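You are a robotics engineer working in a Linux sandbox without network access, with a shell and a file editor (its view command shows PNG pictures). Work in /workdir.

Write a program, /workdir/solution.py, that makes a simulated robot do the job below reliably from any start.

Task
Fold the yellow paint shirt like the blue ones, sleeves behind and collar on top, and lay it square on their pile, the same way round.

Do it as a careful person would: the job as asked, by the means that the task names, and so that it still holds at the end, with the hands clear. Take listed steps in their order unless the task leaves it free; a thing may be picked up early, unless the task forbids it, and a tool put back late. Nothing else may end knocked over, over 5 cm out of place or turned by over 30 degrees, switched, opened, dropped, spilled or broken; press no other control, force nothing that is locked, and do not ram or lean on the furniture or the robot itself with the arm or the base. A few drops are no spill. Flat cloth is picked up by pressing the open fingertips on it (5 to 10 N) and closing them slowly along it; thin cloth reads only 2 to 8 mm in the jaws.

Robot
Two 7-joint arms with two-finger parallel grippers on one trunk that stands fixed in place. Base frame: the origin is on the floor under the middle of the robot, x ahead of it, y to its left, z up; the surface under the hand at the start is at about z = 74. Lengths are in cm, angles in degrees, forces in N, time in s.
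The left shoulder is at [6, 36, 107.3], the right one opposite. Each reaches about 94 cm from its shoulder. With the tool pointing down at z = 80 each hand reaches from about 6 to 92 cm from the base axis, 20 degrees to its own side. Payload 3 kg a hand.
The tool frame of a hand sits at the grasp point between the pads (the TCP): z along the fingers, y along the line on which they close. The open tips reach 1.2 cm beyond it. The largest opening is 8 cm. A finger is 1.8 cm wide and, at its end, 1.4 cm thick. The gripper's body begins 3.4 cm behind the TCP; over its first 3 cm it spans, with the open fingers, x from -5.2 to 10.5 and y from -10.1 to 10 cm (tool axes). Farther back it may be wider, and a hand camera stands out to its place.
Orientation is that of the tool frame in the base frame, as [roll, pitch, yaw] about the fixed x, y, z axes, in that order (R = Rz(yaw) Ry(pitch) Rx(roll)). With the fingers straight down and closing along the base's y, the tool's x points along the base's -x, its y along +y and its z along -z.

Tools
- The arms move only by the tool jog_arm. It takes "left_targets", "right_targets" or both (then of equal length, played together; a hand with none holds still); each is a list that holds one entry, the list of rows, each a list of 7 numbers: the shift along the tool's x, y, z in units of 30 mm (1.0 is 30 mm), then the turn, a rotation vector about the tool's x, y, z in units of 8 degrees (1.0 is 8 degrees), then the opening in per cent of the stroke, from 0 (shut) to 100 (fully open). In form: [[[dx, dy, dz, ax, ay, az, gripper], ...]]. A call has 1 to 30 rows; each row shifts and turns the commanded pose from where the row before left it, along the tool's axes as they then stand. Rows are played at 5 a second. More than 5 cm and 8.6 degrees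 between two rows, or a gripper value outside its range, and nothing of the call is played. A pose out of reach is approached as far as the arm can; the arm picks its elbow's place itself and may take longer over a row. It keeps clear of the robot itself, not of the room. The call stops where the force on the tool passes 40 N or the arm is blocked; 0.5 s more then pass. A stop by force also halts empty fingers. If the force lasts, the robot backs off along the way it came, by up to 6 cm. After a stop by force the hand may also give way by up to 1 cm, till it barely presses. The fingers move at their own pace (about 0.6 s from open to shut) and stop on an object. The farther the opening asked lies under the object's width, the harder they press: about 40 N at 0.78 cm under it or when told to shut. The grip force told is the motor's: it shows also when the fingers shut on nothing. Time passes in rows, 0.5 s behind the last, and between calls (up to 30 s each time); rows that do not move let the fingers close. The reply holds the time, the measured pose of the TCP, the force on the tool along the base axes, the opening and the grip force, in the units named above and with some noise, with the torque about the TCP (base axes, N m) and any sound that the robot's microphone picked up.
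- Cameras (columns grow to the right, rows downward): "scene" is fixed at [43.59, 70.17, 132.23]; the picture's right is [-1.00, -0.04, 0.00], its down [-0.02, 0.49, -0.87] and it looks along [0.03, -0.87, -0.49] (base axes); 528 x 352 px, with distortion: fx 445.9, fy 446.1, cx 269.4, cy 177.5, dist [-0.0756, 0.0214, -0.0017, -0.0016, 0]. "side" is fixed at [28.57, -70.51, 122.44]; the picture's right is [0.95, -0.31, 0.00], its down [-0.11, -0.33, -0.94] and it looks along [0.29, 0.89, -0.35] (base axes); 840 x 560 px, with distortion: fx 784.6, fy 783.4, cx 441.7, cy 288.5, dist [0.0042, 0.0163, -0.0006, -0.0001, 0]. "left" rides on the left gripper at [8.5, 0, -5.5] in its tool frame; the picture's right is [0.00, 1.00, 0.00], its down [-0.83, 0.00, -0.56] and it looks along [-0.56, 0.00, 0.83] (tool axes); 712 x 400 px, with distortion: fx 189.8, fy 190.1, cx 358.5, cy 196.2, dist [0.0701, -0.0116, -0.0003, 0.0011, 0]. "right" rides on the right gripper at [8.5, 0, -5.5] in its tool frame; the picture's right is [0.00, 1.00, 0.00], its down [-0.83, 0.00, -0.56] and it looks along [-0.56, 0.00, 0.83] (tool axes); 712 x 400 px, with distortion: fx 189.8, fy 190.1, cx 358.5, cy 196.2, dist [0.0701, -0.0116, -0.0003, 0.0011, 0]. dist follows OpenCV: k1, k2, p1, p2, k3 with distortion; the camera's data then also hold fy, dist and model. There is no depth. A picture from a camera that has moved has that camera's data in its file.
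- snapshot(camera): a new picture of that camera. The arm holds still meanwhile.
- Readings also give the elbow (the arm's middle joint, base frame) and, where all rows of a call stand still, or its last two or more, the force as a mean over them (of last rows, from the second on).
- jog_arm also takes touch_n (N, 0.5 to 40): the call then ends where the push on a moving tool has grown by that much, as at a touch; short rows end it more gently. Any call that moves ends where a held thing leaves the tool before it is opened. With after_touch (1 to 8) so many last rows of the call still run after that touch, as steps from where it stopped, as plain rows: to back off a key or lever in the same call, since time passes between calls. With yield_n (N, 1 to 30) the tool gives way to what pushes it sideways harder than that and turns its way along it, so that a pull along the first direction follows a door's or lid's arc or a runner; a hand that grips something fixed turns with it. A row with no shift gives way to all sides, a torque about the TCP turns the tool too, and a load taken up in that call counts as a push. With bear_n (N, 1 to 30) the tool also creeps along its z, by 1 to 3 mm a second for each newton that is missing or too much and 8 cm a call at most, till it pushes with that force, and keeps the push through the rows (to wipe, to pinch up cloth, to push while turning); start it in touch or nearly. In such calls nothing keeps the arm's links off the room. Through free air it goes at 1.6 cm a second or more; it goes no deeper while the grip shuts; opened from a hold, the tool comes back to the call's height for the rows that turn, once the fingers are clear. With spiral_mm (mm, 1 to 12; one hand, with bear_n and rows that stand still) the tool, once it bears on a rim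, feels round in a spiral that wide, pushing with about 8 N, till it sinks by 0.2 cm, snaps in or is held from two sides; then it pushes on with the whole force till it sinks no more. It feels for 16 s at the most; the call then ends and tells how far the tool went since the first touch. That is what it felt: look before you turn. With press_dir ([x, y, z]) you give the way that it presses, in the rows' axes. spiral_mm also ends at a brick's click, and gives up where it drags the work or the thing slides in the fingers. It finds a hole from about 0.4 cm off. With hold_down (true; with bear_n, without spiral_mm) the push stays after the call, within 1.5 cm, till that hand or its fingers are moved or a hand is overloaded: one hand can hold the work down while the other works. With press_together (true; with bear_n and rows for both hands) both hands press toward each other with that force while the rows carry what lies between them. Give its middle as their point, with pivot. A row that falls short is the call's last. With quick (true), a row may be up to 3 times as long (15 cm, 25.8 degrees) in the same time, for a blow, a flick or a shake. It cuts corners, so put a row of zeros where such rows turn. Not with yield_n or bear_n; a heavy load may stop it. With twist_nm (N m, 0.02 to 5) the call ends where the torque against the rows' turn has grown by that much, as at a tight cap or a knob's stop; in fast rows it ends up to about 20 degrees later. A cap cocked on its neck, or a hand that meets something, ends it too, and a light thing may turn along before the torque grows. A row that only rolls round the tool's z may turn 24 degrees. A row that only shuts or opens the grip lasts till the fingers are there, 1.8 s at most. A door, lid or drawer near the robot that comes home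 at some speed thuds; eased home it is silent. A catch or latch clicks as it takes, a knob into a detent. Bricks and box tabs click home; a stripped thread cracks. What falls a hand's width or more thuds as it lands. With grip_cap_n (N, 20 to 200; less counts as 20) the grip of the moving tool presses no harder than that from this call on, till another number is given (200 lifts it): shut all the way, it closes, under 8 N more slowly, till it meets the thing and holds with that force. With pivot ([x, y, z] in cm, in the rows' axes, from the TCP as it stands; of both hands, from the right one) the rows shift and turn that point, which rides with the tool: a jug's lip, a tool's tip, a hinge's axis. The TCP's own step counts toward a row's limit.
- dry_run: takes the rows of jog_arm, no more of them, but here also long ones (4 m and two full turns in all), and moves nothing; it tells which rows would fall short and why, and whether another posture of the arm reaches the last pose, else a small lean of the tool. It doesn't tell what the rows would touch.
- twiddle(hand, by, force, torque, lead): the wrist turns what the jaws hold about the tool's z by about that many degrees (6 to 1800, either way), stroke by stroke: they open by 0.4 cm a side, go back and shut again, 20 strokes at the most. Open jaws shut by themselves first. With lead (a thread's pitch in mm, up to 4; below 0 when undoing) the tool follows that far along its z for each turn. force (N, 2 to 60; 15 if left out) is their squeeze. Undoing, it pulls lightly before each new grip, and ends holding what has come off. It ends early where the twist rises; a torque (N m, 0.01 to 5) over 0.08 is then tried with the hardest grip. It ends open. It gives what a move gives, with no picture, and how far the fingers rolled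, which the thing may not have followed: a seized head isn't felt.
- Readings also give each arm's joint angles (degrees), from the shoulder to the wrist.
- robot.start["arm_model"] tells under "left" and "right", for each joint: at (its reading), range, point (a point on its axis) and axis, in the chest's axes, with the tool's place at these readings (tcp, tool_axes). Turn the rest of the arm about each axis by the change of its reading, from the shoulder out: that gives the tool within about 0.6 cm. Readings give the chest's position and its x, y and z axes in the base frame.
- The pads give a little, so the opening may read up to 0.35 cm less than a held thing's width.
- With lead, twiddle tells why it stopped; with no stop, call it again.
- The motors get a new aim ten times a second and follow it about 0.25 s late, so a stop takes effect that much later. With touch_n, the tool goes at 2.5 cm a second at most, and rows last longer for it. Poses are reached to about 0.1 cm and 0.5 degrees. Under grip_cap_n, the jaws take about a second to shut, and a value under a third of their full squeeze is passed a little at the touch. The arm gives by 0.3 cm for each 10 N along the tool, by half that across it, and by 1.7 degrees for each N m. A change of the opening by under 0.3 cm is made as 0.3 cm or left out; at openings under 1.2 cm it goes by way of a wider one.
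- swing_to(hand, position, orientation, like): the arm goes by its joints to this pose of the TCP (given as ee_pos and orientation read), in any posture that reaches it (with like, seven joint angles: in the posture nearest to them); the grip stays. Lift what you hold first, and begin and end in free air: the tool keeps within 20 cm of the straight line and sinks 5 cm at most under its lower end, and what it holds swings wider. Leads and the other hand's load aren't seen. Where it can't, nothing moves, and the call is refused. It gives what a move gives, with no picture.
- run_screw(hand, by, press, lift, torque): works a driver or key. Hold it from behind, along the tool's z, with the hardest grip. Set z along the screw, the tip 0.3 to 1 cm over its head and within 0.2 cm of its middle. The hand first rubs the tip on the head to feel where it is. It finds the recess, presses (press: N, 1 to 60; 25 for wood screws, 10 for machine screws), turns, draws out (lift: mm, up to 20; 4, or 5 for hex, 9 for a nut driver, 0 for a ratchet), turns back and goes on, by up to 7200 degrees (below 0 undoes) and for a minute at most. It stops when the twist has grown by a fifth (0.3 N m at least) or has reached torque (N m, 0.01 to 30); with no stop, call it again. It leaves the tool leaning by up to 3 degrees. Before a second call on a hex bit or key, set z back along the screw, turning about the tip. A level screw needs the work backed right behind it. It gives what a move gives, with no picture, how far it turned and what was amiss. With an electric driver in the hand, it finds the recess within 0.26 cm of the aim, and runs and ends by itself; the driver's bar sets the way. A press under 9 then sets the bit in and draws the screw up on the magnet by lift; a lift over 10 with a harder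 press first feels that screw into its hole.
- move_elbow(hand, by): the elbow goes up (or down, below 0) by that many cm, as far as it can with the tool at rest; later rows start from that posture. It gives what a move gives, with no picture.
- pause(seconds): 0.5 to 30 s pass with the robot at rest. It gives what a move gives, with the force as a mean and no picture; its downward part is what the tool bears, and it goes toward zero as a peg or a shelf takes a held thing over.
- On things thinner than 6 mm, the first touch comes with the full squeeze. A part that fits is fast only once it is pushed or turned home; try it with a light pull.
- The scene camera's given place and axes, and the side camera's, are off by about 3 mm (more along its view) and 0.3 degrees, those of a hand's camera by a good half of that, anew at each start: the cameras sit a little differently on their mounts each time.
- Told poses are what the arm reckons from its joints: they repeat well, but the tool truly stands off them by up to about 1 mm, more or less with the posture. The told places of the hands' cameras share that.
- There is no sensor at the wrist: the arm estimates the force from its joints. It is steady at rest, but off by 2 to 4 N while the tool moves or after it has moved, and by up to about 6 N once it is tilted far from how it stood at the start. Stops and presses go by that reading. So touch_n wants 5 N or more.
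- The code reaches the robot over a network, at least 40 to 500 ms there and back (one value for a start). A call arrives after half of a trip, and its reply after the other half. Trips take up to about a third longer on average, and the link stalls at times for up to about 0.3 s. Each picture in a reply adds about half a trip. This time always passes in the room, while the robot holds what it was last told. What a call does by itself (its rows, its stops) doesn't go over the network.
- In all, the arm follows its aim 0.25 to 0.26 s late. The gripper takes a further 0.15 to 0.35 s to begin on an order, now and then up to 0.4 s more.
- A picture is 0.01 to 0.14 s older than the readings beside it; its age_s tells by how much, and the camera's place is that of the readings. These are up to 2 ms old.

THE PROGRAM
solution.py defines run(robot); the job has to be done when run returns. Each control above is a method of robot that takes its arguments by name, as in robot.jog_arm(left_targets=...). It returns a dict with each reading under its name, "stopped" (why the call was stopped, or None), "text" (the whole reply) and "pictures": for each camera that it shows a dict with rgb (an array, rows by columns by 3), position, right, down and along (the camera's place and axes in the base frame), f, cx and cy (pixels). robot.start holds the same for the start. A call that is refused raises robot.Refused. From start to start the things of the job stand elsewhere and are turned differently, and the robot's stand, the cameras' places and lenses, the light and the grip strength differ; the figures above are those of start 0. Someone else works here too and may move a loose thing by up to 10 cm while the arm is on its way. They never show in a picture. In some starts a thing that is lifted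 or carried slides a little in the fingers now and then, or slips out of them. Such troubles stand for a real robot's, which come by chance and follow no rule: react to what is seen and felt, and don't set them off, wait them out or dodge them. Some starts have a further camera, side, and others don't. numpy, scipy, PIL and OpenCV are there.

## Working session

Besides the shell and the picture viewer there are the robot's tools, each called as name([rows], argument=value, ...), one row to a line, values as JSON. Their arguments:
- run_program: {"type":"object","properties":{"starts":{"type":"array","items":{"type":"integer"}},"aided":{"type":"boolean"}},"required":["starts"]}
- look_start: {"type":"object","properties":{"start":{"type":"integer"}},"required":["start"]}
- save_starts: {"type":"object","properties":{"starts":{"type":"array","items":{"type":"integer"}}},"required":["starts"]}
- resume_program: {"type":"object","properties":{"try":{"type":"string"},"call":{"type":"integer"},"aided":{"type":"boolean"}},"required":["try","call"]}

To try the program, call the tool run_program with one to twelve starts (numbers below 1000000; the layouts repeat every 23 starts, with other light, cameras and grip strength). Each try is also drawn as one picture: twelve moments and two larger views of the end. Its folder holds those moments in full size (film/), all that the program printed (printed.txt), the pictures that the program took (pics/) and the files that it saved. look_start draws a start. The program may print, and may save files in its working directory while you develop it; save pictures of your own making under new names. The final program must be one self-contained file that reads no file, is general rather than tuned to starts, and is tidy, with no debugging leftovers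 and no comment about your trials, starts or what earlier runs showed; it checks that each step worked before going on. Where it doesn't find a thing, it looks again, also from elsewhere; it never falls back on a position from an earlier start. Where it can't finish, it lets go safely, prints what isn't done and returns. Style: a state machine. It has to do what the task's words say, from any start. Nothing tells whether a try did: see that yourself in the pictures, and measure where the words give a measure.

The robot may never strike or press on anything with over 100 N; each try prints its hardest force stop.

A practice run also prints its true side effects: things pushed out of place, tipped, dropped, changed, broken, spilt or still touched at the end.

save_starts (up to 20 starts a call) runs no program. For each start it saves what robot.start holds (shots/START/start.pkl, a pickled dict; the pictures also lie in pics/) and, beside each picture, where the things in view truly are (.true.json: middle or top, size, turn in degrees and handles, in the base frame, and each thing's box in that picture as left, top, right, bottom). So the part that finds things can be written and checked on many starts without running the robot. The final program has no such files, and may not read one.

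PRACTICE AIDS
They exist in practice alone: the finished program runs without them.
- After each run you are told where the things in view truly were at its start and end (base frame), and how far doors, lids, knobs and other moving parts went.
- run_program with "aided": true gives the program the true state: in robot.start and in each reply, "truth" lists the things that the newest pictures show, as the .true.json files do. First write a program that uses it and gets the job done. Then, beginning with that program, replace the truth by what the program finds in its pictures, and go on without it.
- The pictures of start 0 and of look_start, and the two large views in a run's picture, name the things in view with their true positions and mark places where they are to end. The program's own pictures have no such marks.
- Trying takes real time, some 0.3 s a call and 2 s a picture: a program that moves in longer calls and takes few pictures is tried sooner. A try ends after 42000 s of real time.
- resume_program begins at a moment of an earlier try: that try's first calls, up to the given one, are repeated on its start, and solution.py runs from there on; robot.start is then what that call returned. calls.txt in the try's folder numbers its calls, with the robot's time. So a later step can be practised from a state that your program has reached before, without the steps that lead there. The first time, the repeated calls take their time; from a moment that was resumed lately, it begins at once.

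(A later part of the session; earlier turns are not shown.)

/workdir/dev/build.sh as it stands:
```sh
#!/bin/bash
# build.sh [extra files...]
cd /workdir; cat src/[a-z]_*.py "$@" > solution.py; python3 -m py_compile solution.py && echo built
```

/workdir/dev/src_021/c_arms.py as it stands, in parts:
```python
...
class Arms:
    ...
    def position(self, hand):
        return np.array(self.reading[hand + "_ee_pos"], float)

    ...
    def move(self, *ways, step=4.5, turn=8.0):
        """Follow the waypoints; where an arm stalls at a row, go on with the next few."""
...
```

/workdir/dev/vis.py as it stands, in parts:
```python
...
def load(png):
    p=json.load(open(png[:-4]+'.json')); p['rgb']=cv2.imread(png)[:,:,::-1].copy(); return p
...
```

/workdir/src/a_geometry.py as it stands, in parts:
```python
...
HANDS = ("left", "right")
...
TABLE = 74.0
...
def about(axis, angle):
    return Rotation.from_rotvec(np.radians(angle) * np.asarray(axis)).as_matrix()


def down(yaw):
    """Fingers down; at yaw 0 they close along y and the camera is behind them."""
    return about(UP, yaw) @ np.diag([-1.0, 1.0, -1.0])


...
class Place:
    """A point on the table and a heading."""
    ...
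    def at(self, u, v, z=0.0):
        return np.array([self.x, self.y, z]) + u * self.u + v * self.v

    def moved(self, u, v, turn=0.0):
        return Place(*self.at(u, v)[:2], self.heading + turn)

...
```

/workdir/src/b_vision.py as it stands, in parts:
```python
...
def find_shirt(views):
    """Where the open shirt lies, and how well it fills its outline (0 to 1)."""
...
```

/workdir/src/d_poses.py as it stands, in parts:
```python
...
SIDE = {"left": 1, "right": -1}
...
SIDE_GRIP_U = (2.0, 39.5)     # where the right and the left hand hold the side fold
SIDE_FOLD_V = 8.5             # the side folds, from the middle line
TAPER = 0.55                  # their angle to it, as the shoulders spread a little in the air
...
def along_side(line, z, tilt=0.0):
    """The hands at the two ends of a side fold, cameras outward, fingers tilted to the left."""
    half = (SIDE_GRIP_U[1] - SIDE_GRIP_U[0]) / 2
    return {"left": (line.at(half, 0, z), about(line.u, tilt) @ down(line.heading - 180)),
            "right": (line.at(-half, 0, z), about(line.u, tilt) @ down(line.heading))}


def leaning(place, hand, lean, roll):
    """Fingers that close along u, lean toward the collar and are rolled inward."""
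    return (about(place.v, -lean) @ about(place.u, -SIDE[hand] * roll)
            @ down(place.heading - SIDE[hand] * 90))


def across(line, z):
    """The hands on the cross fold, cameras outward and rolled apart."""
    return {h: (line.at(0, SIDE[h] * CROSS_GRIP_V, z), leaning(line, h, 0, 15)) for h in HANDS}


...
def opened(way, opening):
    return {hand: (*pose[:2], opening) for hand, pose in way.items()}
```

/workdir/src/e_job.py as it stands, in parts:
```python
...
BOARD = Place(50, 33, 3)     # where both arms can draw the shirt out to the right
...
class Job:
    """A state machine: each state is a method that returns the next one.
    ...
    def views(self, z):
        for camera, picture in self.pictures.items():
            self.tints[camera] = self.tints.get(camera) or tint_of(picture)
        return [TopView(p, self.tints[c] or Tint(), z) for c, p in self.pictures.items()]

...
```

```bash
cd /workdir && cut -c1-260 runs/029_start6909/log.txt; echo; cut -c1-260 runs/029_start6906/log.txt
```

```text
layout 9
   > find_pile (47.5, -37.8) at 0.0 degrees 0.46
  [1] 3.5  | l [50.0, 32.0, 103.9] Fz-1.1 g8.01 | r [42.9, -38.0, 106.0] Fz0.8 g8.01
  [2] T centre=[56.3, 12.5, 74.2] corners=[[28.9, 4.5, 74.2], [58.7, -15.1, 74.3], [75.5, 32.5, 74.3], [40.0, 35.9, 74.2]] top_z=74.9 own_corners=[[40.0, 35.9, 74.2], [28.9, 4.5, 74.2], [58.7, -15.1, 74.3], [75.5, 32.5, 74.3]] neck=[75.4, 5.8, 74.2]
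   > find_pile (47.5, -37.9) at 0.0 degrees 0.90
   > find_shirt (34.4, 19.9) at -19.7 degrees 0.97
  [4] 6.4  | l [67.1, 25.2, 90.1] Fz0.5 g8.01 | r [43.0, -38.0, 106.0] Fz2.7 g8.01
  [5] T centre=[56.3, 12.5, 74.2] corners=[[28.9, 4.5, 74.2], [58.7, -15.1, 74.3], [75.5, 32.5, 74.3], [40.0, 35.9, 74.2]] top_z=74.9 own_corners=[[40.0, 35.9, 74.2], [28.9, 4.5, 74.2], [58.7, -15.1, 74.3], [75.5, 32.5, 74.3]] neck=[75.4, 5.8, 74.2]
   > lies_at (np.True_, array([ 1.4038e+03,  3.6000e+00,  0.0000e+00, -4.0000e-01,  3.0000e-01]))
  [7] 8.8  | l [67.2, 25.2, 76.2] Fz-0.2 g8.01 | r [43.0, -38.0, 106.0] Fz2.9 g8.01
  [8] 10.6 bear_n=5  | l [67.2, 25.2, 75.5] Fz4.0 g8.01 | r [43.0, -38.0, 106.0] Fz2.7 g8.01
  [9] 16.4 bear_n=5  | l [60.2, 24.1, 75.5] Fz4.5 g8.01 | r [43.0, -38.0, 106.0] Fz2.7 g8.01
  [10] 18.4  | l [60.0, 24.2, 95.7] Fz-0.7 g8.01 | r [43.0, -38.0, 106.0] Fz2.3 g8.01
  [11] 20.0  | l [50.1, 31.9, 103.9] Fz-1.6 g8.01 | r [43.1, -38.1, 106.0] Fz1.6 g8.01
  [12] T centre=[54.6, 12.6, 74.3] corners=[[28.9, 4.4, 74.2], [58.5, -15.0, 74.3], [75.6, 13.5, 74.2], [40.0, 35.6, 74.2]] top_z=76.5 own_corners=[[40.0, 35.6, 74.2], [28.9, 4.4, 74.2], [59.6, -14.5, 74.2], [65.8, 33.7, 74.2]] neck=[73.6, 8.1, 74.2]
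   > find_pile (47.6, -37.9) at -0.2 degrees 0.90
   > find_shirt (32.9, 19.0) at -16.1 degrees 0.89
  [14] dry every row is in reach
  [15] 26.2  | l [73.1, 16.2, 85.9] Fz-1.1 g4.03 | r [36.8, 26.8, 85.9] Fz1.1 g4.03
  [16] T centre=[54.6, 12.6, 74.3] corners=[[28.9, 4.4, 74.2], [58.5, -15.0, 74.3], [75.6, 13.5, 74.2], [40.0, 35.6, 74.2]] top_z=76.5 own_corners=[[40.0, 35.6, 74.2], [28.9, 4.4, 74.2], [59.6, -14.5, 74.2], [65.8, 33.7, 74.2]] neck=[73.6, 8.1, 74.2]
   > lies_at (np.True_, array([ 6.847e+02,  1.030e+01,  6.000e-01,  1.000e+00, -2.000e+00]))
  [18] 28.6  | l [73.2, 16.0, 76.2] Fz-0.8 g4.03 | r [37.2, 26.7, 76.1] Fz0.7 g4.03
  [19] 30.6 bear_n=7.5  | l [73.3, 15.9, 75.5] Fz7.5 g3.99 | r [37.2, 26.8, 75.6] Fz7.1 g4.03
  [20] 43.2 bear_n=7.5  | l [73.3, 15.8, 75.5] Fz8.0 g0.35 | r [37.2, 26.8, 75.6] Fz8.4 g0.38
  [21] 44.9  | l [73.0, 16.1, 79.4] Fz-1.5 g0.35 | r [37.2, 26.7, 79.7] Fz1.0 g0.32
  [22] 50.2  | l [68.7, 33.8, 111.0] Fz-0.2 g0.35 | r [31.3, 32.1, 111.0] Fz-0.6 g0.32
  [23] 56.6  | l [71.0, -8.9, 77.5] Fz-1.1 g0.35 | r [33.7, -11.0, 77.4] Fz1.4 g0.32
  [24] 61.5  | l [69.2, 22.8, 76.5] Fz0.3 g0.35 | r [31.9, 22.2, 76.6] Fz0.9 g0.32
  [25] 63.7  | l [69.3, 22.9, 76.7] Fz-1.3 g2.45 | r [31.7, 22.4, 76.8] Fz0.9 g2.42
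  [26] 67.7  | l [51.5, 31.0, 104.1] Fz-1.4 g8.01 | r [53.4, -3.0, 104.1] Fz0.1 g8.01
  [27] T centre=[52.7, 14.4, 74.9] corners=[[31.5, 23.1, 75.2], [30.3, 5.7, 74.9], [72.7, 8.9, 74.3], [72.0, 22.2, 74.4]] top_z=78.2 own_corners=[[29.7, 15.6, 74.2], [29.6, 11.3, 74.2], [62.9, 23.6, 74.4], [66.1, 8.7, 74.7]] neck=[71.6, 16.7, 74.2]
   > find_shirt (72.6, 15.8) at -171.4 degrees 0.45
   > find_packet 41.9 by 17.1 cm at (51.3, 14.8) at 0.5 degrees fill 0.92 print 69 [ 7.2 -1.8]
  [29] dry every row is in reach
  [30] 74.6  | l [69.8, 21.6, 85.9] Fz-0.7 g4.03 | r [32.5, 21.3, 86.0] Fz2.4 g3.99
  [31] T centre=[52.7, 14.4, 74.9] corners=[[31.5, 23.1, 75.2], [30.3, 5.7, 74.9], [72.7, 8.9, 74.3], [72.0, 22.2, 74.4]] top_z=78.2 own_corners=[[29.7, 15.6, 74.2], [29.6, 11.3, 74.2], [62.9, 23.6, 74.4], [66.1, 8.7, 74.7]] neck=[71.6, 16.7, 74.2]
   > lies_at (np.True_, array([ 3.355e+02,  1.210e+01, -2.000e-01, -1.000e-01,  2.000e+00]))
  [33] 77.0  | l [69.8, 21.6, 76.1] Fz-1.1 g4.03 | r [32.3, 21.4, 76.1] Fz1.4 g3.99
  [34] 79.0 bear_n=7.5  | l [69.8, 21.6, 75.5] Fz7.5 g4.03 | r [32.3, 21.4, 75.7] Fz7.0 g4.03
  [35] 91.5 bear_n=7.5  | l [69.9, 21.6, 75.5] Fz7.3 g0.35 | r [32.4, 21.4, 75.7] Fz7.5 g0.77
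  [36] 92.7  | l [69.8, 21.7, 79.6] Fz-1.5 g0.35 | r [32.3, 21.2, 79.7] Fz0.3 g0.73
  [37] 96.5  | l [68.7, 33.8, 111.0] Fz-1.5 g0.35 | r [31.3, 32.0, 111.0] Fz0.9 g0.73
  [38] 102.9  | l [71.0, -8.8, 77.3] Fz-0.8 g0.35 | r [33.7, -10.8, 77.4] Fz0.6 g0.73
  [39] 107.6  | l [69.1, 22.7, 76.5] Fz-1.8 g0.35 | r [32.0, 22.1, 76.6] Fz2.6 g0.73
  [40] 109.2  | l [69.4, 22.9, 76.7] Fz-0.7 g2.34 | r [31.9, 22.5, 76.7] Fz1.3 g2.42
  [41] 112.9  | l [51.6, 31.0, 104.0] Fz-2.7 g7.98 | r [53.3, -3.0, 104.1] Fz0.7 g8.01
  [42] T centre=[52.3, 14.8, 75.0] corners=[[31.2, 24.7, 74.3], [30.3, 5.6, 74.5], [71.7, 9.0, 74.9], [70.8, 23.6, 75.4]] top_z=77.9 own_corners=[[29.1, 18.1, 74.2], [29.9, 9.1, 74.1], [62.6, 21.5, 74.2], [64.1, 10.0, 74.5]] neck=[70.8, 19.0, 74.2]
   > find_shirt (30.8, 26.5) at -40.3 degrees 0.43
   > find_packet 41.3 by 18.3 cm at (51.1, 15.3) at 0.0 degrees fill 0.90 print 67 [ 6.5 -0. ]
  [44] dry every row is in reach
  [45] 120.5  | l [70.0, 23.7, 86.0] Fz-1.0 g3.99 | r [32.5, 23.7, 85.9] Fz-0.4 g3.99
  [46] T centre=[52.3, 14.8, 75.0] corners=[[31.2, 24.7, 74.3], [30.3, 5.6, 74.5], [71.7, 9.0, 74.9], [70.8, 23.6, 75.4]] top_z=77.9 own_corners=[[29.1, 18.1, 74.2], [29.9, 9.1, 74.1], [62.6, 21.5, 74.2], [64.1, 10.0, 74.5]] neck=[70.8, 19.0, 74.2]
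   > lies_at (np.True_, array([ 3.6e+02,  5.6e+00, -3.0e-01, -2.0e-01,  3.0e-01]))
  [48] 122.8  | l [70.0, 23.7, 76.1] Fz-0.8 g3.99 | r [32.5, 23.7, 76.1] Fz1.8 g3.99
  [49] 124.7 bear_n=7.5  | l [70.0, 23.7, 75.4] Fz8.0 g3.95 | r [32.5, 23.8, 75.7] Fz6.2 g4.03
  [50] 134.7 bear_n=7.5  | l [70.1, 23.5, 75.4] Fz7.4 g0.32 | r [32.5, 23.8, 75.7] Fz7.6 g0.7
  [51] 136.3  | l [69.8, 23.8, 79.4] Fz-1.2 g0.32 | r [32.4, 23.7, 79.8] Fz-1.0 g0.45
  [52] 140.7  | l [68.9, 31.8, 111.0] Fz-0.9 g0.32 | r [31.3, 30.7, 110.9] Fz0.3 g0.45
  [53] 142.4  | l [68.7, 33.9, 111.0] Fz-2.3 g0.32 | r [31.3, 32.0, 111.1] Fz0.3 g0.45
  [54] 149.5  | l [71.0, -8.8, 77.5] Fz-2.6 g0.32 | r [33.7, -10.9, 77.5] Fz1.1 g0.45
  [55] 154.3  | l [69.3, 22.7, 76.5] Fz-1.1 g0.32 | r [31.8, 22.1, 76.6] Fz-0.6 g0.45
  [56] 155.7  | l [69.3, 23.0, 76.7] Fz-1.7 g2.42 | r [31.8, 22.5, 76.6] Fz0.0 g2.34
  [57] 160.0  | l [51.6, 31.0, 104.0] Fz-1.9 g8.01 | r [53.3, -3.0, 104.1] Fz1.6 g8.01
  [58] T centre=[52.2, 14.4, 74.9] corners=[[30.6, 24.1, 75.6], [30.6, 5.8, 74.4], [70.8, 7.8, 74.6], [70.1, 24.1, 74.6]] top_z=78.1 own_corners=[[28.6, 17.7, 74.2], [30.6, 10.5, 74.1], [64.9, 18.6, 74.1], [63.8, 8.1, 74.5]] neck=[70.5, 19.4, 74.2]
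   > find_shirt (72.0, 16.2) at -173.6 degrees 0.45
   > find_packet 41.6 by 18.5 cm at (50.8, 14.9) at 0.0 degrees fill 0.92 print 72 [6.6 0.6]
  [60] 165.6  | l [50.4, 20.0, 89.0] Fz-0.4 g7.21 | r [50.4, 9.6, 88.9] Fz-0.2 g7.21
  [61] dry every row is in reach
  [62] T centre=[52.2, 14.4, 74.9] corners=[[30.6, 24.1, 75.6], [30.6, 5.8, 74.4], [70.8, 7.8, 74.6], [70.1, 24.1, 74.6]] top_z=78.1 own_corners=[[28.6, 17.7, 74.2], [30.6, 10.5, 74.1], [64.9, 18.6, 74.1], [63.8, 8.1, 74.5]] neck=[70.5, 19.4, 74.2]
   > lies_at (np.True_, array([5.398e+02, 7.000e-01, 2.000e-01, 1.000e-01, 2.000e-01]))
  [64] 168.3  | l [50.3, 20.0, 76.6] Fz-0.4 g7.21 | r [50.2, 9.8, 76.6] Fz1.4 g7.21
  [65] 170.2 bear_n=7.5  | l [50.4, 19.9, 75.8] Fz7.2 g7.21 | r [50.3, 9.9, 76.0] Fz4.9 g7.21
  [66] 174.9 bear_n=7.5  | l [50.4, 19.8, 75.8] Fz8.4 g0.77 | r [50.4, 10.0, 76.0] Fz7.7 g0.63
      ['the right forearm leant on something, up to 8 N']
  [67] 176.0 stopped in row 2 (left hand): the arm was blocked (arm near the other arm); the commanded pose is now the measured one | l [50.3, 19.8, 76.2] Fz-1.8 g0.73 | r [50.3, 10.0, 76.4] Fz1.7 g0.63
      ['the left forearm leant on something, up to 5 N', 'stopped in row 2 (left hand): the arm was blocked (arm near the other arm); the commanded pose is now the measured one']
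  [68] 176.9 stopped in row 1 (left hand): the arm was blocked (arm near the other arm); the commanded pose is now the measured one | l [50.4, 19.8, 76.2] Fz-1.2 g0.73 | r [50.4, 10.0, 76.4] Fz2.0 g0.63
      ['stopped in row 1 (left hand): the arm was blocked (arm near the other arm); the commanded pose is now the measured one']
  [69] 177.8 stopped in row 1 (left hand): the arm was blocked (arm near the other arm); the commanded pose is now the measured one | l [50.4, 19.8, 76.2] Fz-1.1 g0.73 | r [50.4, 10.0, 76.4] Fz2.1 g0.63
      ['stopped in row 1 (left hand): the arm was blocked (arm near the other arm); the commanded pose is now the measured one']
  [70] 178.7 stopped in row 1 (left hand): the arm was blocked (arm near the other arm); the commanded pose is now the measured one | l [50.4, 19.8, 76.2] Fz-0.5 g0.73 | r [50.4, 10.0, 76.4] Fz0.4 g0.63
      ['stopped in row 1 (left hand): the arm was blocked (arm near the other arm); the commanded pose is now the measured one']
  [71] 179.7  | l [50.4, 19.9, 76.2] Fz-0.6 g0.73 | r [50.4, 10.0, 76.4] Fz0.8 g0.63
  [72] 190.5  | l [50.4, 19.9, 76.2] Fz-1.3 g3.95 | r [50.4, 10.0, 76.4] Fz0.6 g4.03
  [73] 191.4 stopped in row 1 (left hand): the arm was blocked (arm near the other arm); the commanded pose is now the measured one | l [50.4, 19.8, 76.3] Fz-1.0 g3.95 | r [50.4, 10.0, 76.4] Fz0.2 g4.03
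      ['stopped in row 1 (left hand): the arm was blocked (arm near the other arm); the commanded pose is now the measured one']
  [74] 192.3 stopped in row 1 (left hand): the arm was blocked (arm near the other arm); the commanded pose is now the measured one | l [50.4, 19.8, 76.2] Fz-1.4 g3.95 | r [50.4, 10.0, 76.4] Fz2.0 g4.03
      ['stopped in row 1 (left hand): the arm was blocked (arm near the other arm); the commanded pose is now the measured one']
  [75] 193.3 stopped in row 1 (left hand): the arm was blocked (arm near the other arm); the commanded pose is now the measured one | l [50.4, 19.8, 76.2] Fz-0.7 g3.95 | r [50.4, 10.0, 76.4] Fz1.8 g4.03
      ['stopped in row 1 (left hand): the arm was blocked (arm near the other arm); the commanded pose is now the measured one']
  [76] 194.2 stopped in row 1 (left hand): the arm was blocked (arm near the other arm); the commanded pose is now the measured one | l [50.4, 19.8, 76.3] Fz-1.0 g3.95 | r [50.4, 10.0, 76.5] Fz2.2 g4.03
      ['stopped in row 1 (left hand): the arm was blocked (arm near the other arm); the commanded pose is now the measured one']
  [77] 197.9  | l [49.9, 32.1, 103.9] Fz-0.9 g7.94 | r [43.1, -38.0, 106.0] Fz1.3 g8.01
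  [78] T centre=[52.0, 14.2, 74.9] corners=[[33.1, 24.6, 75.5], [33.3, 5.9, 75.0], [68.3, 6.3, 74.7], [69.0, 22.9, 74.8]] top_z=78.4 own_corners=[[31.0, 18.3, 74.2], [33.2, 10.3, 74.2], [63.4, 17.8, 74.1], [61.4, 7.4, 74.5]] neck=[68.9, 18.1, 74.2]
   > find_pile (47.6, -37.9) at 0.2 degrees 0.88
   > find_shirt (59.8, 5.5) at 159.9 degrees 0.38
   > find_packet 37.2 by 18.9 cm at (50.7, 14.8) at -1.0 degrees fill 0.94 print 68 [5.5 1.1]
  [80] 201.6  | l [54.1, 18.0, 108.0] Fz-1.3 g7.94 | r [52.0, -46.1, 106.1] Fz-0.3 g8.01
  [81] T centre=[52.0, 14.2, 74.9] corners=[[33.1, 24.6, 75.5], [33.3, 5.9, 75.0], [68.3, 6.3, 74.7], [69.0, 22.9, 74.8]] top_z=78.4 own_corners=[[31.0, 18.3, 74.2], [33.2, 10.3, 74.2], [63.4, 17.8, 74.1], [61.4, 7.4, 74.5]] neck=[68.9, 18.1, 74.2]
   > find_pile (47.8, -37.2) at 3.0 degrees 0.93
   > find_shirt (55.2, 6.7) at 117.4 degrees 0.57
   > find_packet 37.2 by 18.5 cm at (50.7, 15.1) at -1.5 degrees fill 0.94 print 77 [5.  0.6]
  [83] 205.2  | l [59.9, 36.0, 106.0] Fz-1.2 g7.94 | r [50.1, -9.9, 106.1] Fz-0.4 g8.01
  [84] T centre=[52.0, 14.2, 74.9] corners=[[33.1, 24.6, 75.5], [33.3, 5.9, 75.0], [68.3, 6.3, 74.7], [69.0, 22.9, 74.8]] top_z=78.4 own_corners=[[31.0, 18.3, 74.2], [33.2, 10.3, 74.2], [63.4, 17.8, 74.1], [61.4, 7.4, 74.5]] neck=[68.9, 18.1, 74.2]
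   > find_pile None 0.00
   > find_shirt (28.3, 2.8) at 33.0 degrees 0.41
   > find_packet 37.2 by 18.9 cm at (51.0, 14.9) at -1.5 degrees fill 0.93 print 70 [4.8 0.9]

layout 6
   > find_pile (43.7, -42.8) at -1.4 degrees 0.14
  [1] 3.1  | l [50.0, 32.0, 103.9] Fz-1.0 g7.99 | r [42.9, -38.1, 106.0] Fz1.1 g7.99
  [2] T centre=[49.6, 0.6, 74.2] corners=[[26.0, -15.3, 74.2], [60.3, -25.0, 74.3], [61.9, 25.5, 74.3], [27.0, 18.0, 74.2]] top_z=74.8 own_corners=[[27.0, 18.0, 74.2], [26.0, -15.3, 74.2], [60.3, -25.0, 74.3], [61.9, 25.5, 74.3]] neck=[69.9, 0.0, 74.2]
   > find_pile (43.6, -43.1) at -4.1 degrees 0.90
   > find_shirt (26.4, 1.1) at -2.0 degrees 0.98
  [4] dry every row is in reach
  [5] 8.0  | l [66.3, 8.0, 86.1] Fz0.2 g3.99 | r [28.8, 9.7, 86.0] Fz0.2 g3.99
  [6] T centre=[49.6, 0.6, 74.2] corners=[[26.0, -15.3, 74.2], [60.3, -25.0, 74.3], [61.9, 25.5, 74.3], [27.0, 18.0, 74.2]] top_z=74.8 own_corners=[[27.0, 18.0, 74.2], [26.0, -15.3, 74.2], [60.3, -25.0, 74.3], [61.9, 25.5, 74.3]] neck=[69.9, 0.0, 74.2]
   > lies_at (np.True_, array([9.234e+02, 1.040e+01, 2.000e-01, 2.000e-01, 4.000e-01]))
  [8] 9.5  | l [66.1, 8.0, 76.2] Fz-1.3 g3.99 | r [28.7, 9.8, 76.0] Fz-1.0 g3.99
  [9] 11.4 bear_n=7.5  | l [66.2, 8.0, 75.4] Fz7.1 g3.99 | r [28.7, 9.8, 75.5] Fz6.3 g3.99
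  [10] 20.0 bear_n=7.5  | l [66.3, 8.0, 75.5] Fz6.9 g0.36 | r [28.8, 9.8, 75.5] Fz8.0 g0.36
  [11] 21.1  | l [66.0, 8.1, 79.5] Fz-1.4 g0.36 | r [28.7, 9.7, 79.7] Fz-0.5 g0.36
  [12] 25.8  | l [68.9, 34.0, 111.0] Fz-3.0 g0.36 | r [31.2, 32.0, 111.0] Fz0.8 g0.36
  [13] 32.0  | l [71.1, -9.0, 77.6] Fz-1.9 g0.36 | r [33.5, -10.7, 77.4] Fz0.3 g0.36
  [14] 36.5  | l [69.3, 22.7, 76.5] Fz-0.1 g0.36 | r [31.7, 22.1, 76.6] Fz0.2 g0.36
  [15] 37.8  | l [69.3, 23.0, 76.6] Fz-1.3 g2.38 | r [31.8, 22.4, 76.7] Fz1.5 g2.38
  [16] 41.5  | l [51.6, 31.0, 104.1] Fz-1.8 g7.95 | r [53.5, -3.0, 103.8] Fz-0.3 g7.95
  [17] T centre=[53.5, 15.3, 74.7] corners=[[30.3, 23.3, 75.2], [31.0, 5.8, 74.2], [72.8, 6.9, 74.5], [74.6, 22.3, 74.5]] top_z=76.2 own_corners=[[30.0, 16.8, 74.2], [31.0, 13.0, 74.1], [65.4, 21.8, 74.1], [64.8, 8.3, 75.2]] neck=[73.3, 16.8, 74.2]
   > find_shirt (32.9, 26.7) at -40.2 degrees 0.50
   > find_packet 43.2 by 17.7 cm at (52.1, 15.2) at 1.5 degrees fill 0.99 print 104 [7.  0.6]
  [19] 43.4  | l [50.7, 20.4, 89.0] Fz-0.1 g7.16 | r [50.9, 9.9, 88.9] Fz1.3 g7.16
  [20] dry every row is in reach
  [21] T centre=[53.5, 15.3, 74.7] corners=[[30.3, 23.3, 75.2], [31.0, 5.8, 74.2], [72.8, 6.9, 74.5], [74.6, 22.3, 74.5]] top_z=76.2 own_corners=[[30.0, 16.8, 74.2], [31.0, 13.0, 74.1], [65.4, 21.8, 74.1], [64.8, 8.3, 75.2]] neck=[73.3, 16.8, 74.2]
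   > lies_at (np.True_, array([ 6.225e+02,  3.500e+00, -3.000e-01, -1.000e-01, -6.000e-01]))
  [23] 45.0  | l [50.7, 20.3, 76.5] Fz-1.8 g7.16 | r [51.0, 10.0, 76.6] Fz0.6 g7.16
  [24] 46.8 bear_n=7.5  | l [50.7, 20.1, 75.8] Fz5.3 g7.16 | r [51.0, 10.4, 75.8] Fz7.1 g7.16
  [25] 50.5 bear_n=7.5  | l [50.7, 20.0, 75.8] Fz5.5 g0.79 | r [51.0, 10.4, 75.8] Fz7.0 g0.69
  [26] 53.3  | l [50.8, 20.4, 100.7] Fz-1.8 g0.79 | r [51.1, 10.0, 100.7] Fz0.4 g0.66
  [27] 57.7  | l [46.1, -38.0, 102.4] Fz0.0 g0.76 | r [45.1, -48.4, 102.2] Fz-0.4 g0.66
  [28] T centre=[46.8, -43.0, 93.7] corners=[[44.2, -50.8, 102.6], [49.9, -51.6, 83.4], [53.0, -35.8, 84.5], [41.8, -37.9, 85.2]] top_z=104.2 own_corners=[[43.0, -39.2, 84.4], [45.3, -43.4, 84.1], [43.9, -40.9, 86.4], [48.3, -47.5, 88.8]] neck=[47.5, -41.1, 82
   > find_pile (43.9, -43.0) at -3.8 degrees 0.72
  [30] 62.7  | l [35.6, -37.3, 81.1] Fz2.2 g0.73 | r [35.1, -47.7, 81.0] Fz2.7 g0.66
  [31] 64.0  | l [35.6, -37.2, 80.9] Fz0.1 g2.84 | r [34.9, -47.6, 81.0] Fz1.2 g2.74
  [32] 65.3  | l [35.1, -37.2, 87.2] Fz-1.1 g2.84 | r [34.4, -47.7, 87.1] Fz0.2 g2.74
  [33] 67.1  | l [43.7, -19.1, 98.2] Fz-0.5 g2.84 | r [40.0, -52.9, 98.3] Fz-1.3 g2.74
  [34] 70.8  | l [50.2, 31.9, 104.0] Fz-0.3 g7.99 | r [42.6, -43.0, 107.1] Fz0.5 g7.99
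  [35] T centre=[43.0, -43.0, 79.6] corners=[[33.0, -50.3, 80.7], [53.0, -53.8, 78.6], [54.0, -34.1, 78.4], [33.9, -34.0, 79.8]] top_z=81.9 own_corners=[[49.9, -41.1, 79.1], [50.6, -45.4, 79.3], [49.3, -41.4, 79.1], [48.6, -48.4, 80.4]] neck=[54.2, -42.9, 78.3
   > find_packet 21.5 by 19.2 cm at (43.2, -43.6) at -2.4 degrees fill 0.95 print 111 [-2.3  1. ]
   > faults_of ([], array([-0.5, -0.6]), np.float64(2.5625))
```

View /workdir/runs/029_start6909/film.png

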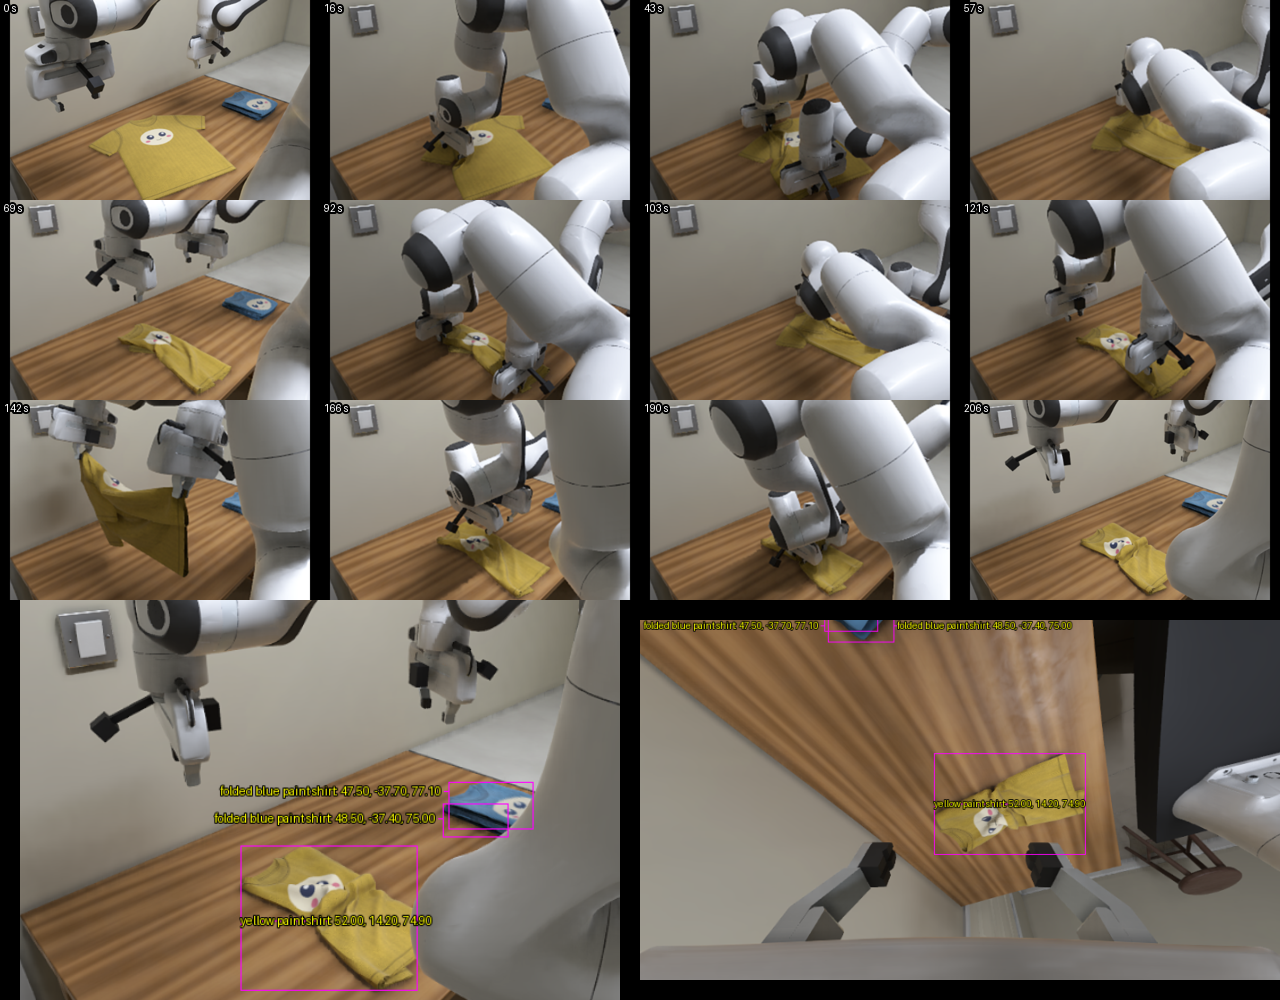

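```bash
cd /workdir && grep -l "leant\|blocked" runs/*/log.txt; grep -h "leant" runs/01[6-9]*/log.txt runs/02*/log.txt | sort | uniq -c; head -c 1500 runs/029_start6909/calls.txt; python3 - <<'E'
import pickle,pprint
s=pickle.load(open('shots/0/start.pkl','rb')); pprint.pprint(s['arm_model'],width=160); print([k for k in s])
E
```

```text
runs/014_start15/log.txt
runs/021_start2308/log.txt
runs/029_start6909/log.txt
      1       ['the left forearm leant on something, up to 4 N']
      1       ['the left forearm leant on something, up to 5 N', 'stopped in row 2 (left hand): the arm was blocked (arm near the other arm); the commanded pose is now the measured one']
      1       ['the right forearm leant on something, up to 8 N']
1 3.5 s jog_arm
2 3.8 s snapshot
3 4.1 s snapshot
4 6.4 s jog_arm
5 6.7 s snapshot
6 7.1 s snapshot
7 8.8 s jog_arm
8 10.6 s jog_arm
9 16.4 s jog_arm
10 18.4 s jog_arm
11 20.0 s jog_arm
12 20.2 s snapshot
13 20.6 s snapshot
14 21.1 s dry_run
15 26.2 s jog_arm
16 26.5 s snapshot
17 26.9 s snapshot
18 28.6 s jog_arm
19 30.6 s jog_arm
20 43.2 s jog_arm
21 44.9 s jog_arm
22 50.2 s jog_arm
23 56.6 s jog_arm
24 61.5 s jog_arm
25 63.7 s jog_arm
26 67.7 s jog_arm
27 68.0 s snapshot
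28 68.5 s snapshot
29 69.0 s dry_run
30 74.6 s jog_arm
31 74.9 s snapshot
32 75.3 s snapshot
33 77.0 s jog_arm
34 79.0 s jog_arm
35 91.5 s jog_arm
36 92.7 s jog_arm
37 96.5 s jog_arm
38 102.9 s jog_arm
39 107.6 s jog_arm
40 109.2 s jog_arm
41 112.9 s jog_arm
42 113.2 s snapshot
43 113.7 s snapshot
44 114.2 s dry_run
45 120.5 s jog_arm
46 120.8 s snapshot
47 121.2 s snapshot
48 122.8 s jog_arm
49 124.7 s jog_arm
50 134.7 s jog_arm
51 136.3 s jog_arm
52 140.7 s jog_arm
53 142.4 s jog_arm
54 149.5 s jog_arm
55 154.3 s jog_arm
56 155.7 s jog_arm
57 160.0 s jog_arm
58 160.3 s snapshot
59 160.6 s snapshot
60 165.6 s jog_arm
61 165.9 s dry_run
62 166.2 s snapshot
63 166.7 s snapshot
64 168.3 s jog_arm
65 170.2 s jog_arm
66 174.9 s jog_arm
67 176.0 s jog_arm
68 176.9 s jog_arm
69 177.8 s jog_arm
70 178.7 s jog_arm
71 179.7 s jog_arm
72 190.5 s jog_arm
73 191.4 s jog_arm
74 192.3 s jog_arm
75 193.3 s jog_arm
76 194.2 s jog_arm
77 197.9 s jog_arm
78 198.1 s snapshot
79 198.6 s snapshot
80 201.6 s jog_arm
81 201.8 s {'left': {'at': [4.97, -3.13, 1.23, 126.64, 0.08, 56.49, 6.19],
          'axis': [[0.0, 0.0, -1.0],
                   [0.0866, 0.9962, 0.0],
                   [0.0544, -0.0047, -0.9985],
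                   [0.1079, 0.9942, 0.0012],
                   [-0.829, 0.0893, 0.552],
                   [0.1071, 0.9942, 0.0],
                   [-0.0001, 0.0, 1.0]],
          'point': [[6.0, 36.0, 0.0],
                    [6.0, 36.0, 0.0],
                    [4.28, 36.15, 31.55],
                    [12.47, 35.26, 32.0],
                    [48.83, 31.33, 17.68],
                    [48.83, 31.33, 17.68],
                    [57.58, 30.39, 6.98]],
          'range': [[-164.0, 164.0], [-99.0, 99.0], [-164.0, 164.0], [6.0, 174.0], [-164.0, 164.0], [-33.0, 179.0], [-209.0, 119.0]],
          'slides': [False, False, False, False, False, False, False],
          'tcp': [57.58, 30.39, -3.02],
          'tool_axes': [[-1.0, -0.0007, -0.0001], [-0.0007, 1.0, 0.0], [0.0001, 0.0, -1.0]]},
 'right': {'at': [4.63, 9.42, 3.81, 118.83, -0.79, 51.74, 8.85],
           'axis': [[0.0, 0.0, 1.0],
                    [-0.0807, 0.9967, 0.0],
                    [0.1632, 0.0132, 0.9865],
                    [-0.1458, 0.9893, 0.0109],
                    [0.7761, 0.1212, -0.6188],
                    [-0.1543, 0.988, 0.0],
                    [0.0004, 0.0001, -1.0]],
           'point': [[6.0, -36.0, 0.0],
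                     [6.0, -36.0, 0.0],
                     [11.16, -35.58, 31.17],
                     [19.21, -34.38, 29.83],
                     [54.07, -29.05, 12.54],
                     [54.07, -29.05, 12.54],
                     [62.77, -27.69, 1.85]],
           'range': [[-164.0, 164.0], [-99.0, 99.0], [-164.0, 164.0], [6.0, 174.0], [-164.0, 164.0], [-33.0, 179.0], [-209.0, 119.0]],
           'slides': [False, False, False, False, False, False, False],
           'tcp': [62.77, -27.69, -8.15],
           'tool_axes': [[-1.0, -0.0004, -0.0004], [-0.0004, 1.0, 0.0001], [0.0004, 0.0001, -1.0]]}}
['stopped', 'text', 't', 'left_ee_pos', 'left_orientation', 'left_ft_force', 'left_wrist_torque', 'left_finger_gap', 'left_gripper_force', 'left_joint angles', 'left_elbow', 'right_ee_pos', 'right_orientation', 'right_ft_force', 'right_wrist_torque', 'right_finger_gap', 'right_gripper_force', 'right_joint angles', 'right_elbow', 'chest position', 'chest axes', 'pictures', 'arm_model']
```

```bash
cd /workdir && grep -B6 -A3 "leant\|blocked" runs/021_start2308/log.txt | cut -c1-200; grep -B3 -A1 "leant\|blocked" runs/014_start15/log.txt | cut -c1-200|head -20; grep -h "near the" runs/02*/log.txt | cut -c1-150 | head
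```

```text
  [42] 126.4  | l [69.2, 22.6, 76.6] Fz-0.8 g2.4 | r [31.8, 22.1, 76.7] Fz-0.5 g2.34
  [43] 130.6  | l [51.5, 30.6, 103.9] Fz-1.2 g7.98 | r [53.3, -3.2, 104.2] Fz-1.0 g7.98
  [44] T centre=[53.2, 15.1, 74.6] corners=[[29.9, 24.0, 75.0], [30.9, 5.6, 75.0], [71.5, 6.5, 74.6], [73.6, 23.5, 75.2]] top_z=76.5 own_corners=[[29.7, 16.3, 74.2], [31.0, 10.1, 74.2], [65.0, 18.2, 7
   > find_shirt (73.6, 16.7) at -175.6 degrees 0.49
   > find_packet 42.8 by 18.7 cm at (51.7, 15.0) at 1.0 degrees fill 0.99 print 102 [6.7 2.6]
  [46] 135.3  | l [50.6, 21.3, 89.1] Fz1.5 g7.08 | r [50.9, 8.8, 89.1] Fz-1.4 g7.38
      ['the left forearm leant on something, up to 4 N']
  [47] dry every row is in reach
  [48] T centre=[53.2, 15.1, 74.6] corners=[[29.9, 24.0, 75.0], [30.9, 5.6, 75.0], [71.5, 6.5, 74.6], [73.6, 23.5, 75.2]] top_z=76.5 own_corners=[[29.7, 16.3, 74.2], [31.0, 10.1, 74.2], [65.0, 18.2, 7
   > lies_at (np.True_, array([ 6.477e+02,  5.000e-01, -1.000e-01,  1.000e-01,  4.000e-01]))
  [4] 7.9  | l [70.3, 9.3, 76.0] Fz0.7 g4.0 | r [32.9, 8.5, 76.0] Fz-1.7 g4.0
  [5] 9.4 bear_n=7  | l [70.3, 9.3, 75.5] Fz6.8 g4.0 | r [32.8, 8.6, 75.5] Fz9.6 g4.0
  [6] 17.6 bear_n=7  | l [70.4, 9.3, 75.5] Fz7.2 g0.32 | r [32.8, 8.6, 75.5] Fz6.4 g0.4
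  [7] 23.2 stopped in row 21 (left hand): the arm was blocked (arm near the other arm); the commanded pose is now the measured one | l [70.7, 33.2, 110.4] Fz-1.1 g0.32 | r [33.5, 30.9, 110.4] Fz-0.8 g
      ['stopped in row 21 (left hand): the arm was blocked (arm near the other arm); the commanded pose is now the measured one']
  [67] 176.0 stopped in row 2 (left hand): the arm was blocked (arm near the other arm); the commanded pose is now the measured one | l [50.3, 19.8, 7
      ['the left forearm leant on something, up to 5 N', 'stopped in row 2 (left hand): the arm was blocked (arm near the other arm); the commanded po
  [68] 176.9 stopped in row 1 (left hand): the arm was blocked (arm near the other arm); the commanded pose is now the measured one | l [50.4, 19.8, 7
      ['stopped in row 1 (left hand): the arm was blocked (arm near the other arm); the commanded pose is now the measured one']
  [69] 177.8 stopped in row 1 (left hand): the arm was blocked (arm near the other arm); the commanded pose is now the measured one | l [50.4, 19.8, 7
      ['stopped in row 1 (left hand): the arm was blocked (arm near the other arm); the commanded pose is now the measured one']
  [70] 178.7 stopped in row 1 (left hand): the arm was blocked (arm near the other arm); the commanded pose is now the measured one | l [50.4, 19.8, 7
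      ['stopped in row 1 (left hand): the arm was blocked (arm near the other arm); the commanded pose is now the measured one']
  [73] 191.4 stopped in row 1 (left hand): the arm was blocked (arm near the other arm); the commanded pose is now the measured one | l [50.4, 19.8, 7
      ['stopped in row 1 (left hand): the arm was blocked (arm near the other arm); the commanded pose is now the measured one']
```

```bash
cd /workdir && cat > dev/e24.py <<'E'

def fk(model,q):
    pts=np.array(model['point']+[model['tcp']],float); ax=np.array(model['axis'],float)
    for i in range(7):
        R=about(ax[i]/np.linalg.norm(ax[i]),q[i]-model['at'][i]); c=pts[i].copy()
        pts[i+1:]=(pts[i+1:]-c)@R.T+c; ax[i+1:]=ax[i+1:]@R.T
    return pts+[0,0,107.3]
def chain(p): return np.vstack([np.linspace(p[i],p[i+1],12) for i in (2,3,5)]+[np.linspace(p[6],(p[6]+p[7])/2,4)])
def run(robot):
    J=Job(robot); A=J.arms; f=open('log.txt','w'); P=lambda *a:print(*a,file=f,flush=True); M=robot.start['arm_model']
    def show(tag):
        r=A.reading; p={h:fk(M[h],r[h+'_joint angles']) for h in HANDS}; a,b=chain(p['left']),chain(p['right'])
        d=np.linalg.norm(a[:,None]-b,axis=2); k=np.unravel_index(d.argmin(),d.shape)
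        P(tag.ljust(10),'%.1f'%d.min(),[int(x) for x in k],*[f"| {h[0]} {np.round(r[h+'_joint angles']).astype(int).tolist()} e{np.round(r[h+'_elbow']).astype(int).tolist()}" for h in HANDS],[l for l in r['text'].split('\n') if 'leant' in l])
    sh,m=find_shirt(J.views(TABLE+.3)); line=sh.moved(np.mean(SIDE_GRIP_U),SIDE_FOLD_V,-TAPER); s=Place(50.7,15.2,2)
    H=3; show('start')
    for n in range(3):
        A.move({"left":(np.array([58,25,98]),down(-90),50),"right":(np.array([42,-10,98]),down(line.heading),50)},along_side(line,TABLE+12),along_side(line,TABLE+4)); show('side')
        held=lambda right,height,tilt=0,turn=0: along_side(BOARD.moved(0,-right,turn),TABLE+max(height,5),tilt)
        far=43; end=far+1.6-4*SIDE_FOLD_V; tb=lambda short,h:held(end+short,h,turn=-4*TAPER)
        A.move(along_side(line.moved(0,-4),TABLE+26),held(3,37,20),held(0,37,20),step=3); show('high')
        A.move(held(2,35.5,20),held(8,32,20),held(far-6,8),held(far,3.5),step=2.2); show('far')
        A.move(held(far-7,9.5),tb(6,9.5),tb(1,4.2),tb(0,2.6),step=2.2); show('back')
        mid=BOARD.moved(1.5,-end-SIDE_FOLD_V)
        A.move(tb(-1.7,4),tb(-1.7,12),{h:(mid.at(0,17*SIDE[h],TABLE+30),leaning(mid,h,0,0),100) for h in HANDS}); show('look')
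        line=Place(51,23,1)
        if n==2 or (n==0 and A.position('left')[0] and robot.start['t']==0 and sh.y>15 and False) or (n==0 and sh.y<15):
            A.move(opened(across(s,TABLE+15),90)); show('across15'); A.move(across(s,TABLE+4)); show('ACROSS'); A.move(across(s,TABLE+27)); show('lifted')
            if n==0: return
    A.move({h:(mid.at(0,17*SIDE[h],TABLE+30),leaning(mid,h,0,0),100) for h in HANDS}); show('look')
    for h in HANDS:
        A.reading=robot.move_elbow(hand=h,by=10); show('up '+h)
    for h in HANDS:
        A.reading=robot.move_elbow(hand=h,by=-2); show('down '+h)
    A.move(opened(across(s,TABLE+15),90)); show('across15'); A.move(across(s,TABLE+4)); show('ACROSS')
E
dev/build.sh dev/e24.py
```

```text
built
```

run_program(starts=[9,6,0,7,21,1], aided=true)

```text
start 9: the program crashed; ended at 66 s after 15 calls; force stops 0; side effects: none; picture: runs/030_start9/film.png
truly, at the start (base frame, cm): yellow paint shirt middle [56.3, 12.5, 74.2], its own corners (two of the hem, then the upper outer ends) [[40.0, 35.9, 74.2], [28.9, 4.5, 74.2], [58.7, -15.1, 74.3], [75.5, 32.5, 74.3]], the middle of its top edge [75.4, 5.8, 74.2], 100% lying open; folded blue paint shirt middle [47.5, -37.7, 77.1], turned -90.0 degrees; folded blue paint shirt middle [48.5, -37.4, 75.0], turned -92.0 degrees
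truly, at the end (base frame, cm): yellow paint shirt middle [56.3, 12.5, 74.2], its own corners (two of the hem, then the upper outer ends) [[40.0, 35.9, 74.2], [28.9, 4.5, 74.2], [58.7, -15.1, 74.3], [75.5, 32.5, 74.3]], the middle of its top edge [75.4, 5.8, 74.2], 100% lying open
Traceback (most recent call last):
  File "solution.py", line 943, in run
    A.move(along_side(line.moved(0,-4),TABLE+26),held(3,37,20),held(0,37,20),step=3); show('high')
    ~~~~~~^^^^^^^^^^^^^^^^^^^^^^^^^^^^^^^^^^^^^^^^^^^^^^^^^^^^^^^^^^^^^^^^^^^^^^^^^^
  File "solution.py", line 436, in move
    raise Trouble(f"a move ended {misses[-1]:.1f} cm short")
<run_path>.Trouble: a move ended 2.3 cm short

start 6: the program ran to its end; ended at 32 s after 8 calls; force stops 0; side effects: none; picture: runs/030_start6/film.png
truly, at the start (base frame, cm): yellow paint shirt middle [49.6, 0.6, 74.2], its own corners (two of the hem, then the upper outer ends) [[27.0, 18.0, 74.2], [26.0, -15.3, 74.2], [60.3, -25.0, 74.3], [61.9, 25.5, 74.3]], the middle of its top edge [69.9, 0.0, 74.2], 100% lying open; folded blue paint shirt middle [43.7, -43.1, 77.1], turned -94.0 degrees; folded blue paint shirt middle [44.6, -43.2, 75.0], turned -97.0 degrees
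truly, at the end (base frame, cm): yellow paint shirt middle [49.6, 0.6, 74.2], its own corners (two of the hem, then the upper outer ends) [[27.0, 18.0, 74.2], [26.0, -15.3, 74.2], [60.3, -25.0, 74.3], [61.9, 25.5, 74.3]], the middle of its top edge [69.9, 0.0, 74.2], 100% lying open
truly, parts that move: door lever turns from 0 (shut) to 40 (open) degrees: -0 at the start, -0 to -0 on the way, -0 at the end

start 0: the program ran to its end; ended at 30 s after 8 calls; force stops 0; side effects: none; picture: runs/030_start0/film.png
truly, at the start (base frame, cm): yellow paint shirt middle [57.9, 4.1, 74.2], its own corners (two of the hem, then the upper outer ends) [[35.9, 22.3, 74.2], [33.7, -11.0, 74.2], [67.6, -21.9, 74.3], [71.1, 28.5, 74.3]], the middle of its top edge [78.1, 2.7, 74.2], 100% lying open; folded blue paint shirt middle [45.4, -40.8, 77.1], turned -59.0 degrees; folded blue paint shirt middle [45.9, -40.3, 75.0], turned -61.0 degrees
truly, at the end (base frame, cm): yellow paint shirt middle [57.9, 4.1, 74.2], its own corners (two of the hem, then the upper outer ends) [[35.9, 22.3, 74.2], [33.7, -11.0, 74.2], [67.6, -21.9, 74.3], [71.1, 28.5, 74.3]], the middle of its top edge [78.1, 2.7, 74.2], 100% lying open
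truly, parts that move: door lever turns from 0 (shut) to 40 (open) degrees: -0 at the start, -0 to -0 on the way, -0 at the end

start 7: the program ran to its end; ended at 30 s after 8 calls; force stops 0; side effects: none; picture: runs/030_start7/film.png
truly, at the start (base frame, cm): yellow paint shirt middle [58.6, 10.4, 74.2], its own corners (two of the hem, then the upper outer ends) [[30.9, 17.4, 74.2], [43.1, -13.6, 74.2], [78.4, -9.0, 74.3], [60.0, 38.0, 74.3]], the middle of its top edge [77.5, 17.7, 74.2], 100% lying open; folded blue paint shirt middle [49.5, -37.3, 77.1], turned -65.0 degrees; folded blue paint shirt middle [50.2, -36.6, 75.0], turned -68.0 degrees
truly, at the end (base frame, cm): yellow paint shirt middle [58.6, 10.4, 74.2], its own corners (two of the hem, then the upper outer ends) [[30.9, 17.4, 74.2], [43.1, -13.6, 74.2], [78.4, -9.0, 74.3], [60.0, 38.0, 74.3]], the middle of its top edge [77.5, 17.7, 74.2], 100% lying open

start 21: the program ran to its end; ended at 32 s after 8 calls; force stops 0; side effects: none; picture: runs/030_start21/film.png
truly, at the start (base frame, cm): yellow paint shirt middle [57.6, -6.1, 74.2], its own corners (two of the hem, then the upper outer ends) [[33.5, 9.2, 74.2], [35.5, -24.0, 74.2], [70.5, -30.6, 74.3], [67.6, 19.8, 74.3]], the middle of its top edge [77.9, -4.9, 74.2], 100% lying open; folded blue paint shirt middle [42.6, -40.2, 77.1], turned -87.0 degrees; folded blue paint shirt middle [43.7, -39.6, 75.0], turned -89.0 degrees
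truly, at the end (base frame, cm): yellow paint shirt middle [57.6, -6.1, 74.2], its own corners (two of the hem, then the upper outer ends) [[33.5, 9.2, 74.2], [35.5, -24.0, 74.2], [70.5, -30.6, 74.3], [67.6, 19.8, 74.3]], the middle of its top edge [77.9, -4.9, 74.2], 100% lying open
truly, parts that move: door lever turns from 0 (shut) to 40 (open) degrees: -0 at the start, -0 to -0 on the way, -0 at the end

start 1: the program ran to its end; ended at 31 s after 8 calls; force stops 0; side effects: none; picture: runs/030_start1/film.png
truly, at the start (base frame, cm): yellow paint shirt middle [51.0, 15.9, 74.2], its own corners (two of the hem, then the upper outer ends) [[27.0, 31.3, 74.2], [28.7, -2.0, 74.2], [63.7, -8.8, 74.3], [61.2, 41.6, 74.3]], the middle of its top edge [71.3, 16.9, 74.2], 100% lying open; folded blue paint shirt middle [47.5, -37.7, 77.1], turned -117.0 degrees; folded blue paint shirt middle [48.4, -37.3, 75.0], turned -119.0 degrees
truly, at the end (base frame, cm): yellow paint shirt middle [51.0, 15.9, 74.2], its own corners (two of the hem, then the upper outer ends) [[27.0, 31.3, 74.2], [28.7, -2.0, 74.2], [63.7, -8.8, 74.3], [61.2, 41.6, 74.3]], the middle of its top edge [71.3, 16.9, 74.2], 100% lying open
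```

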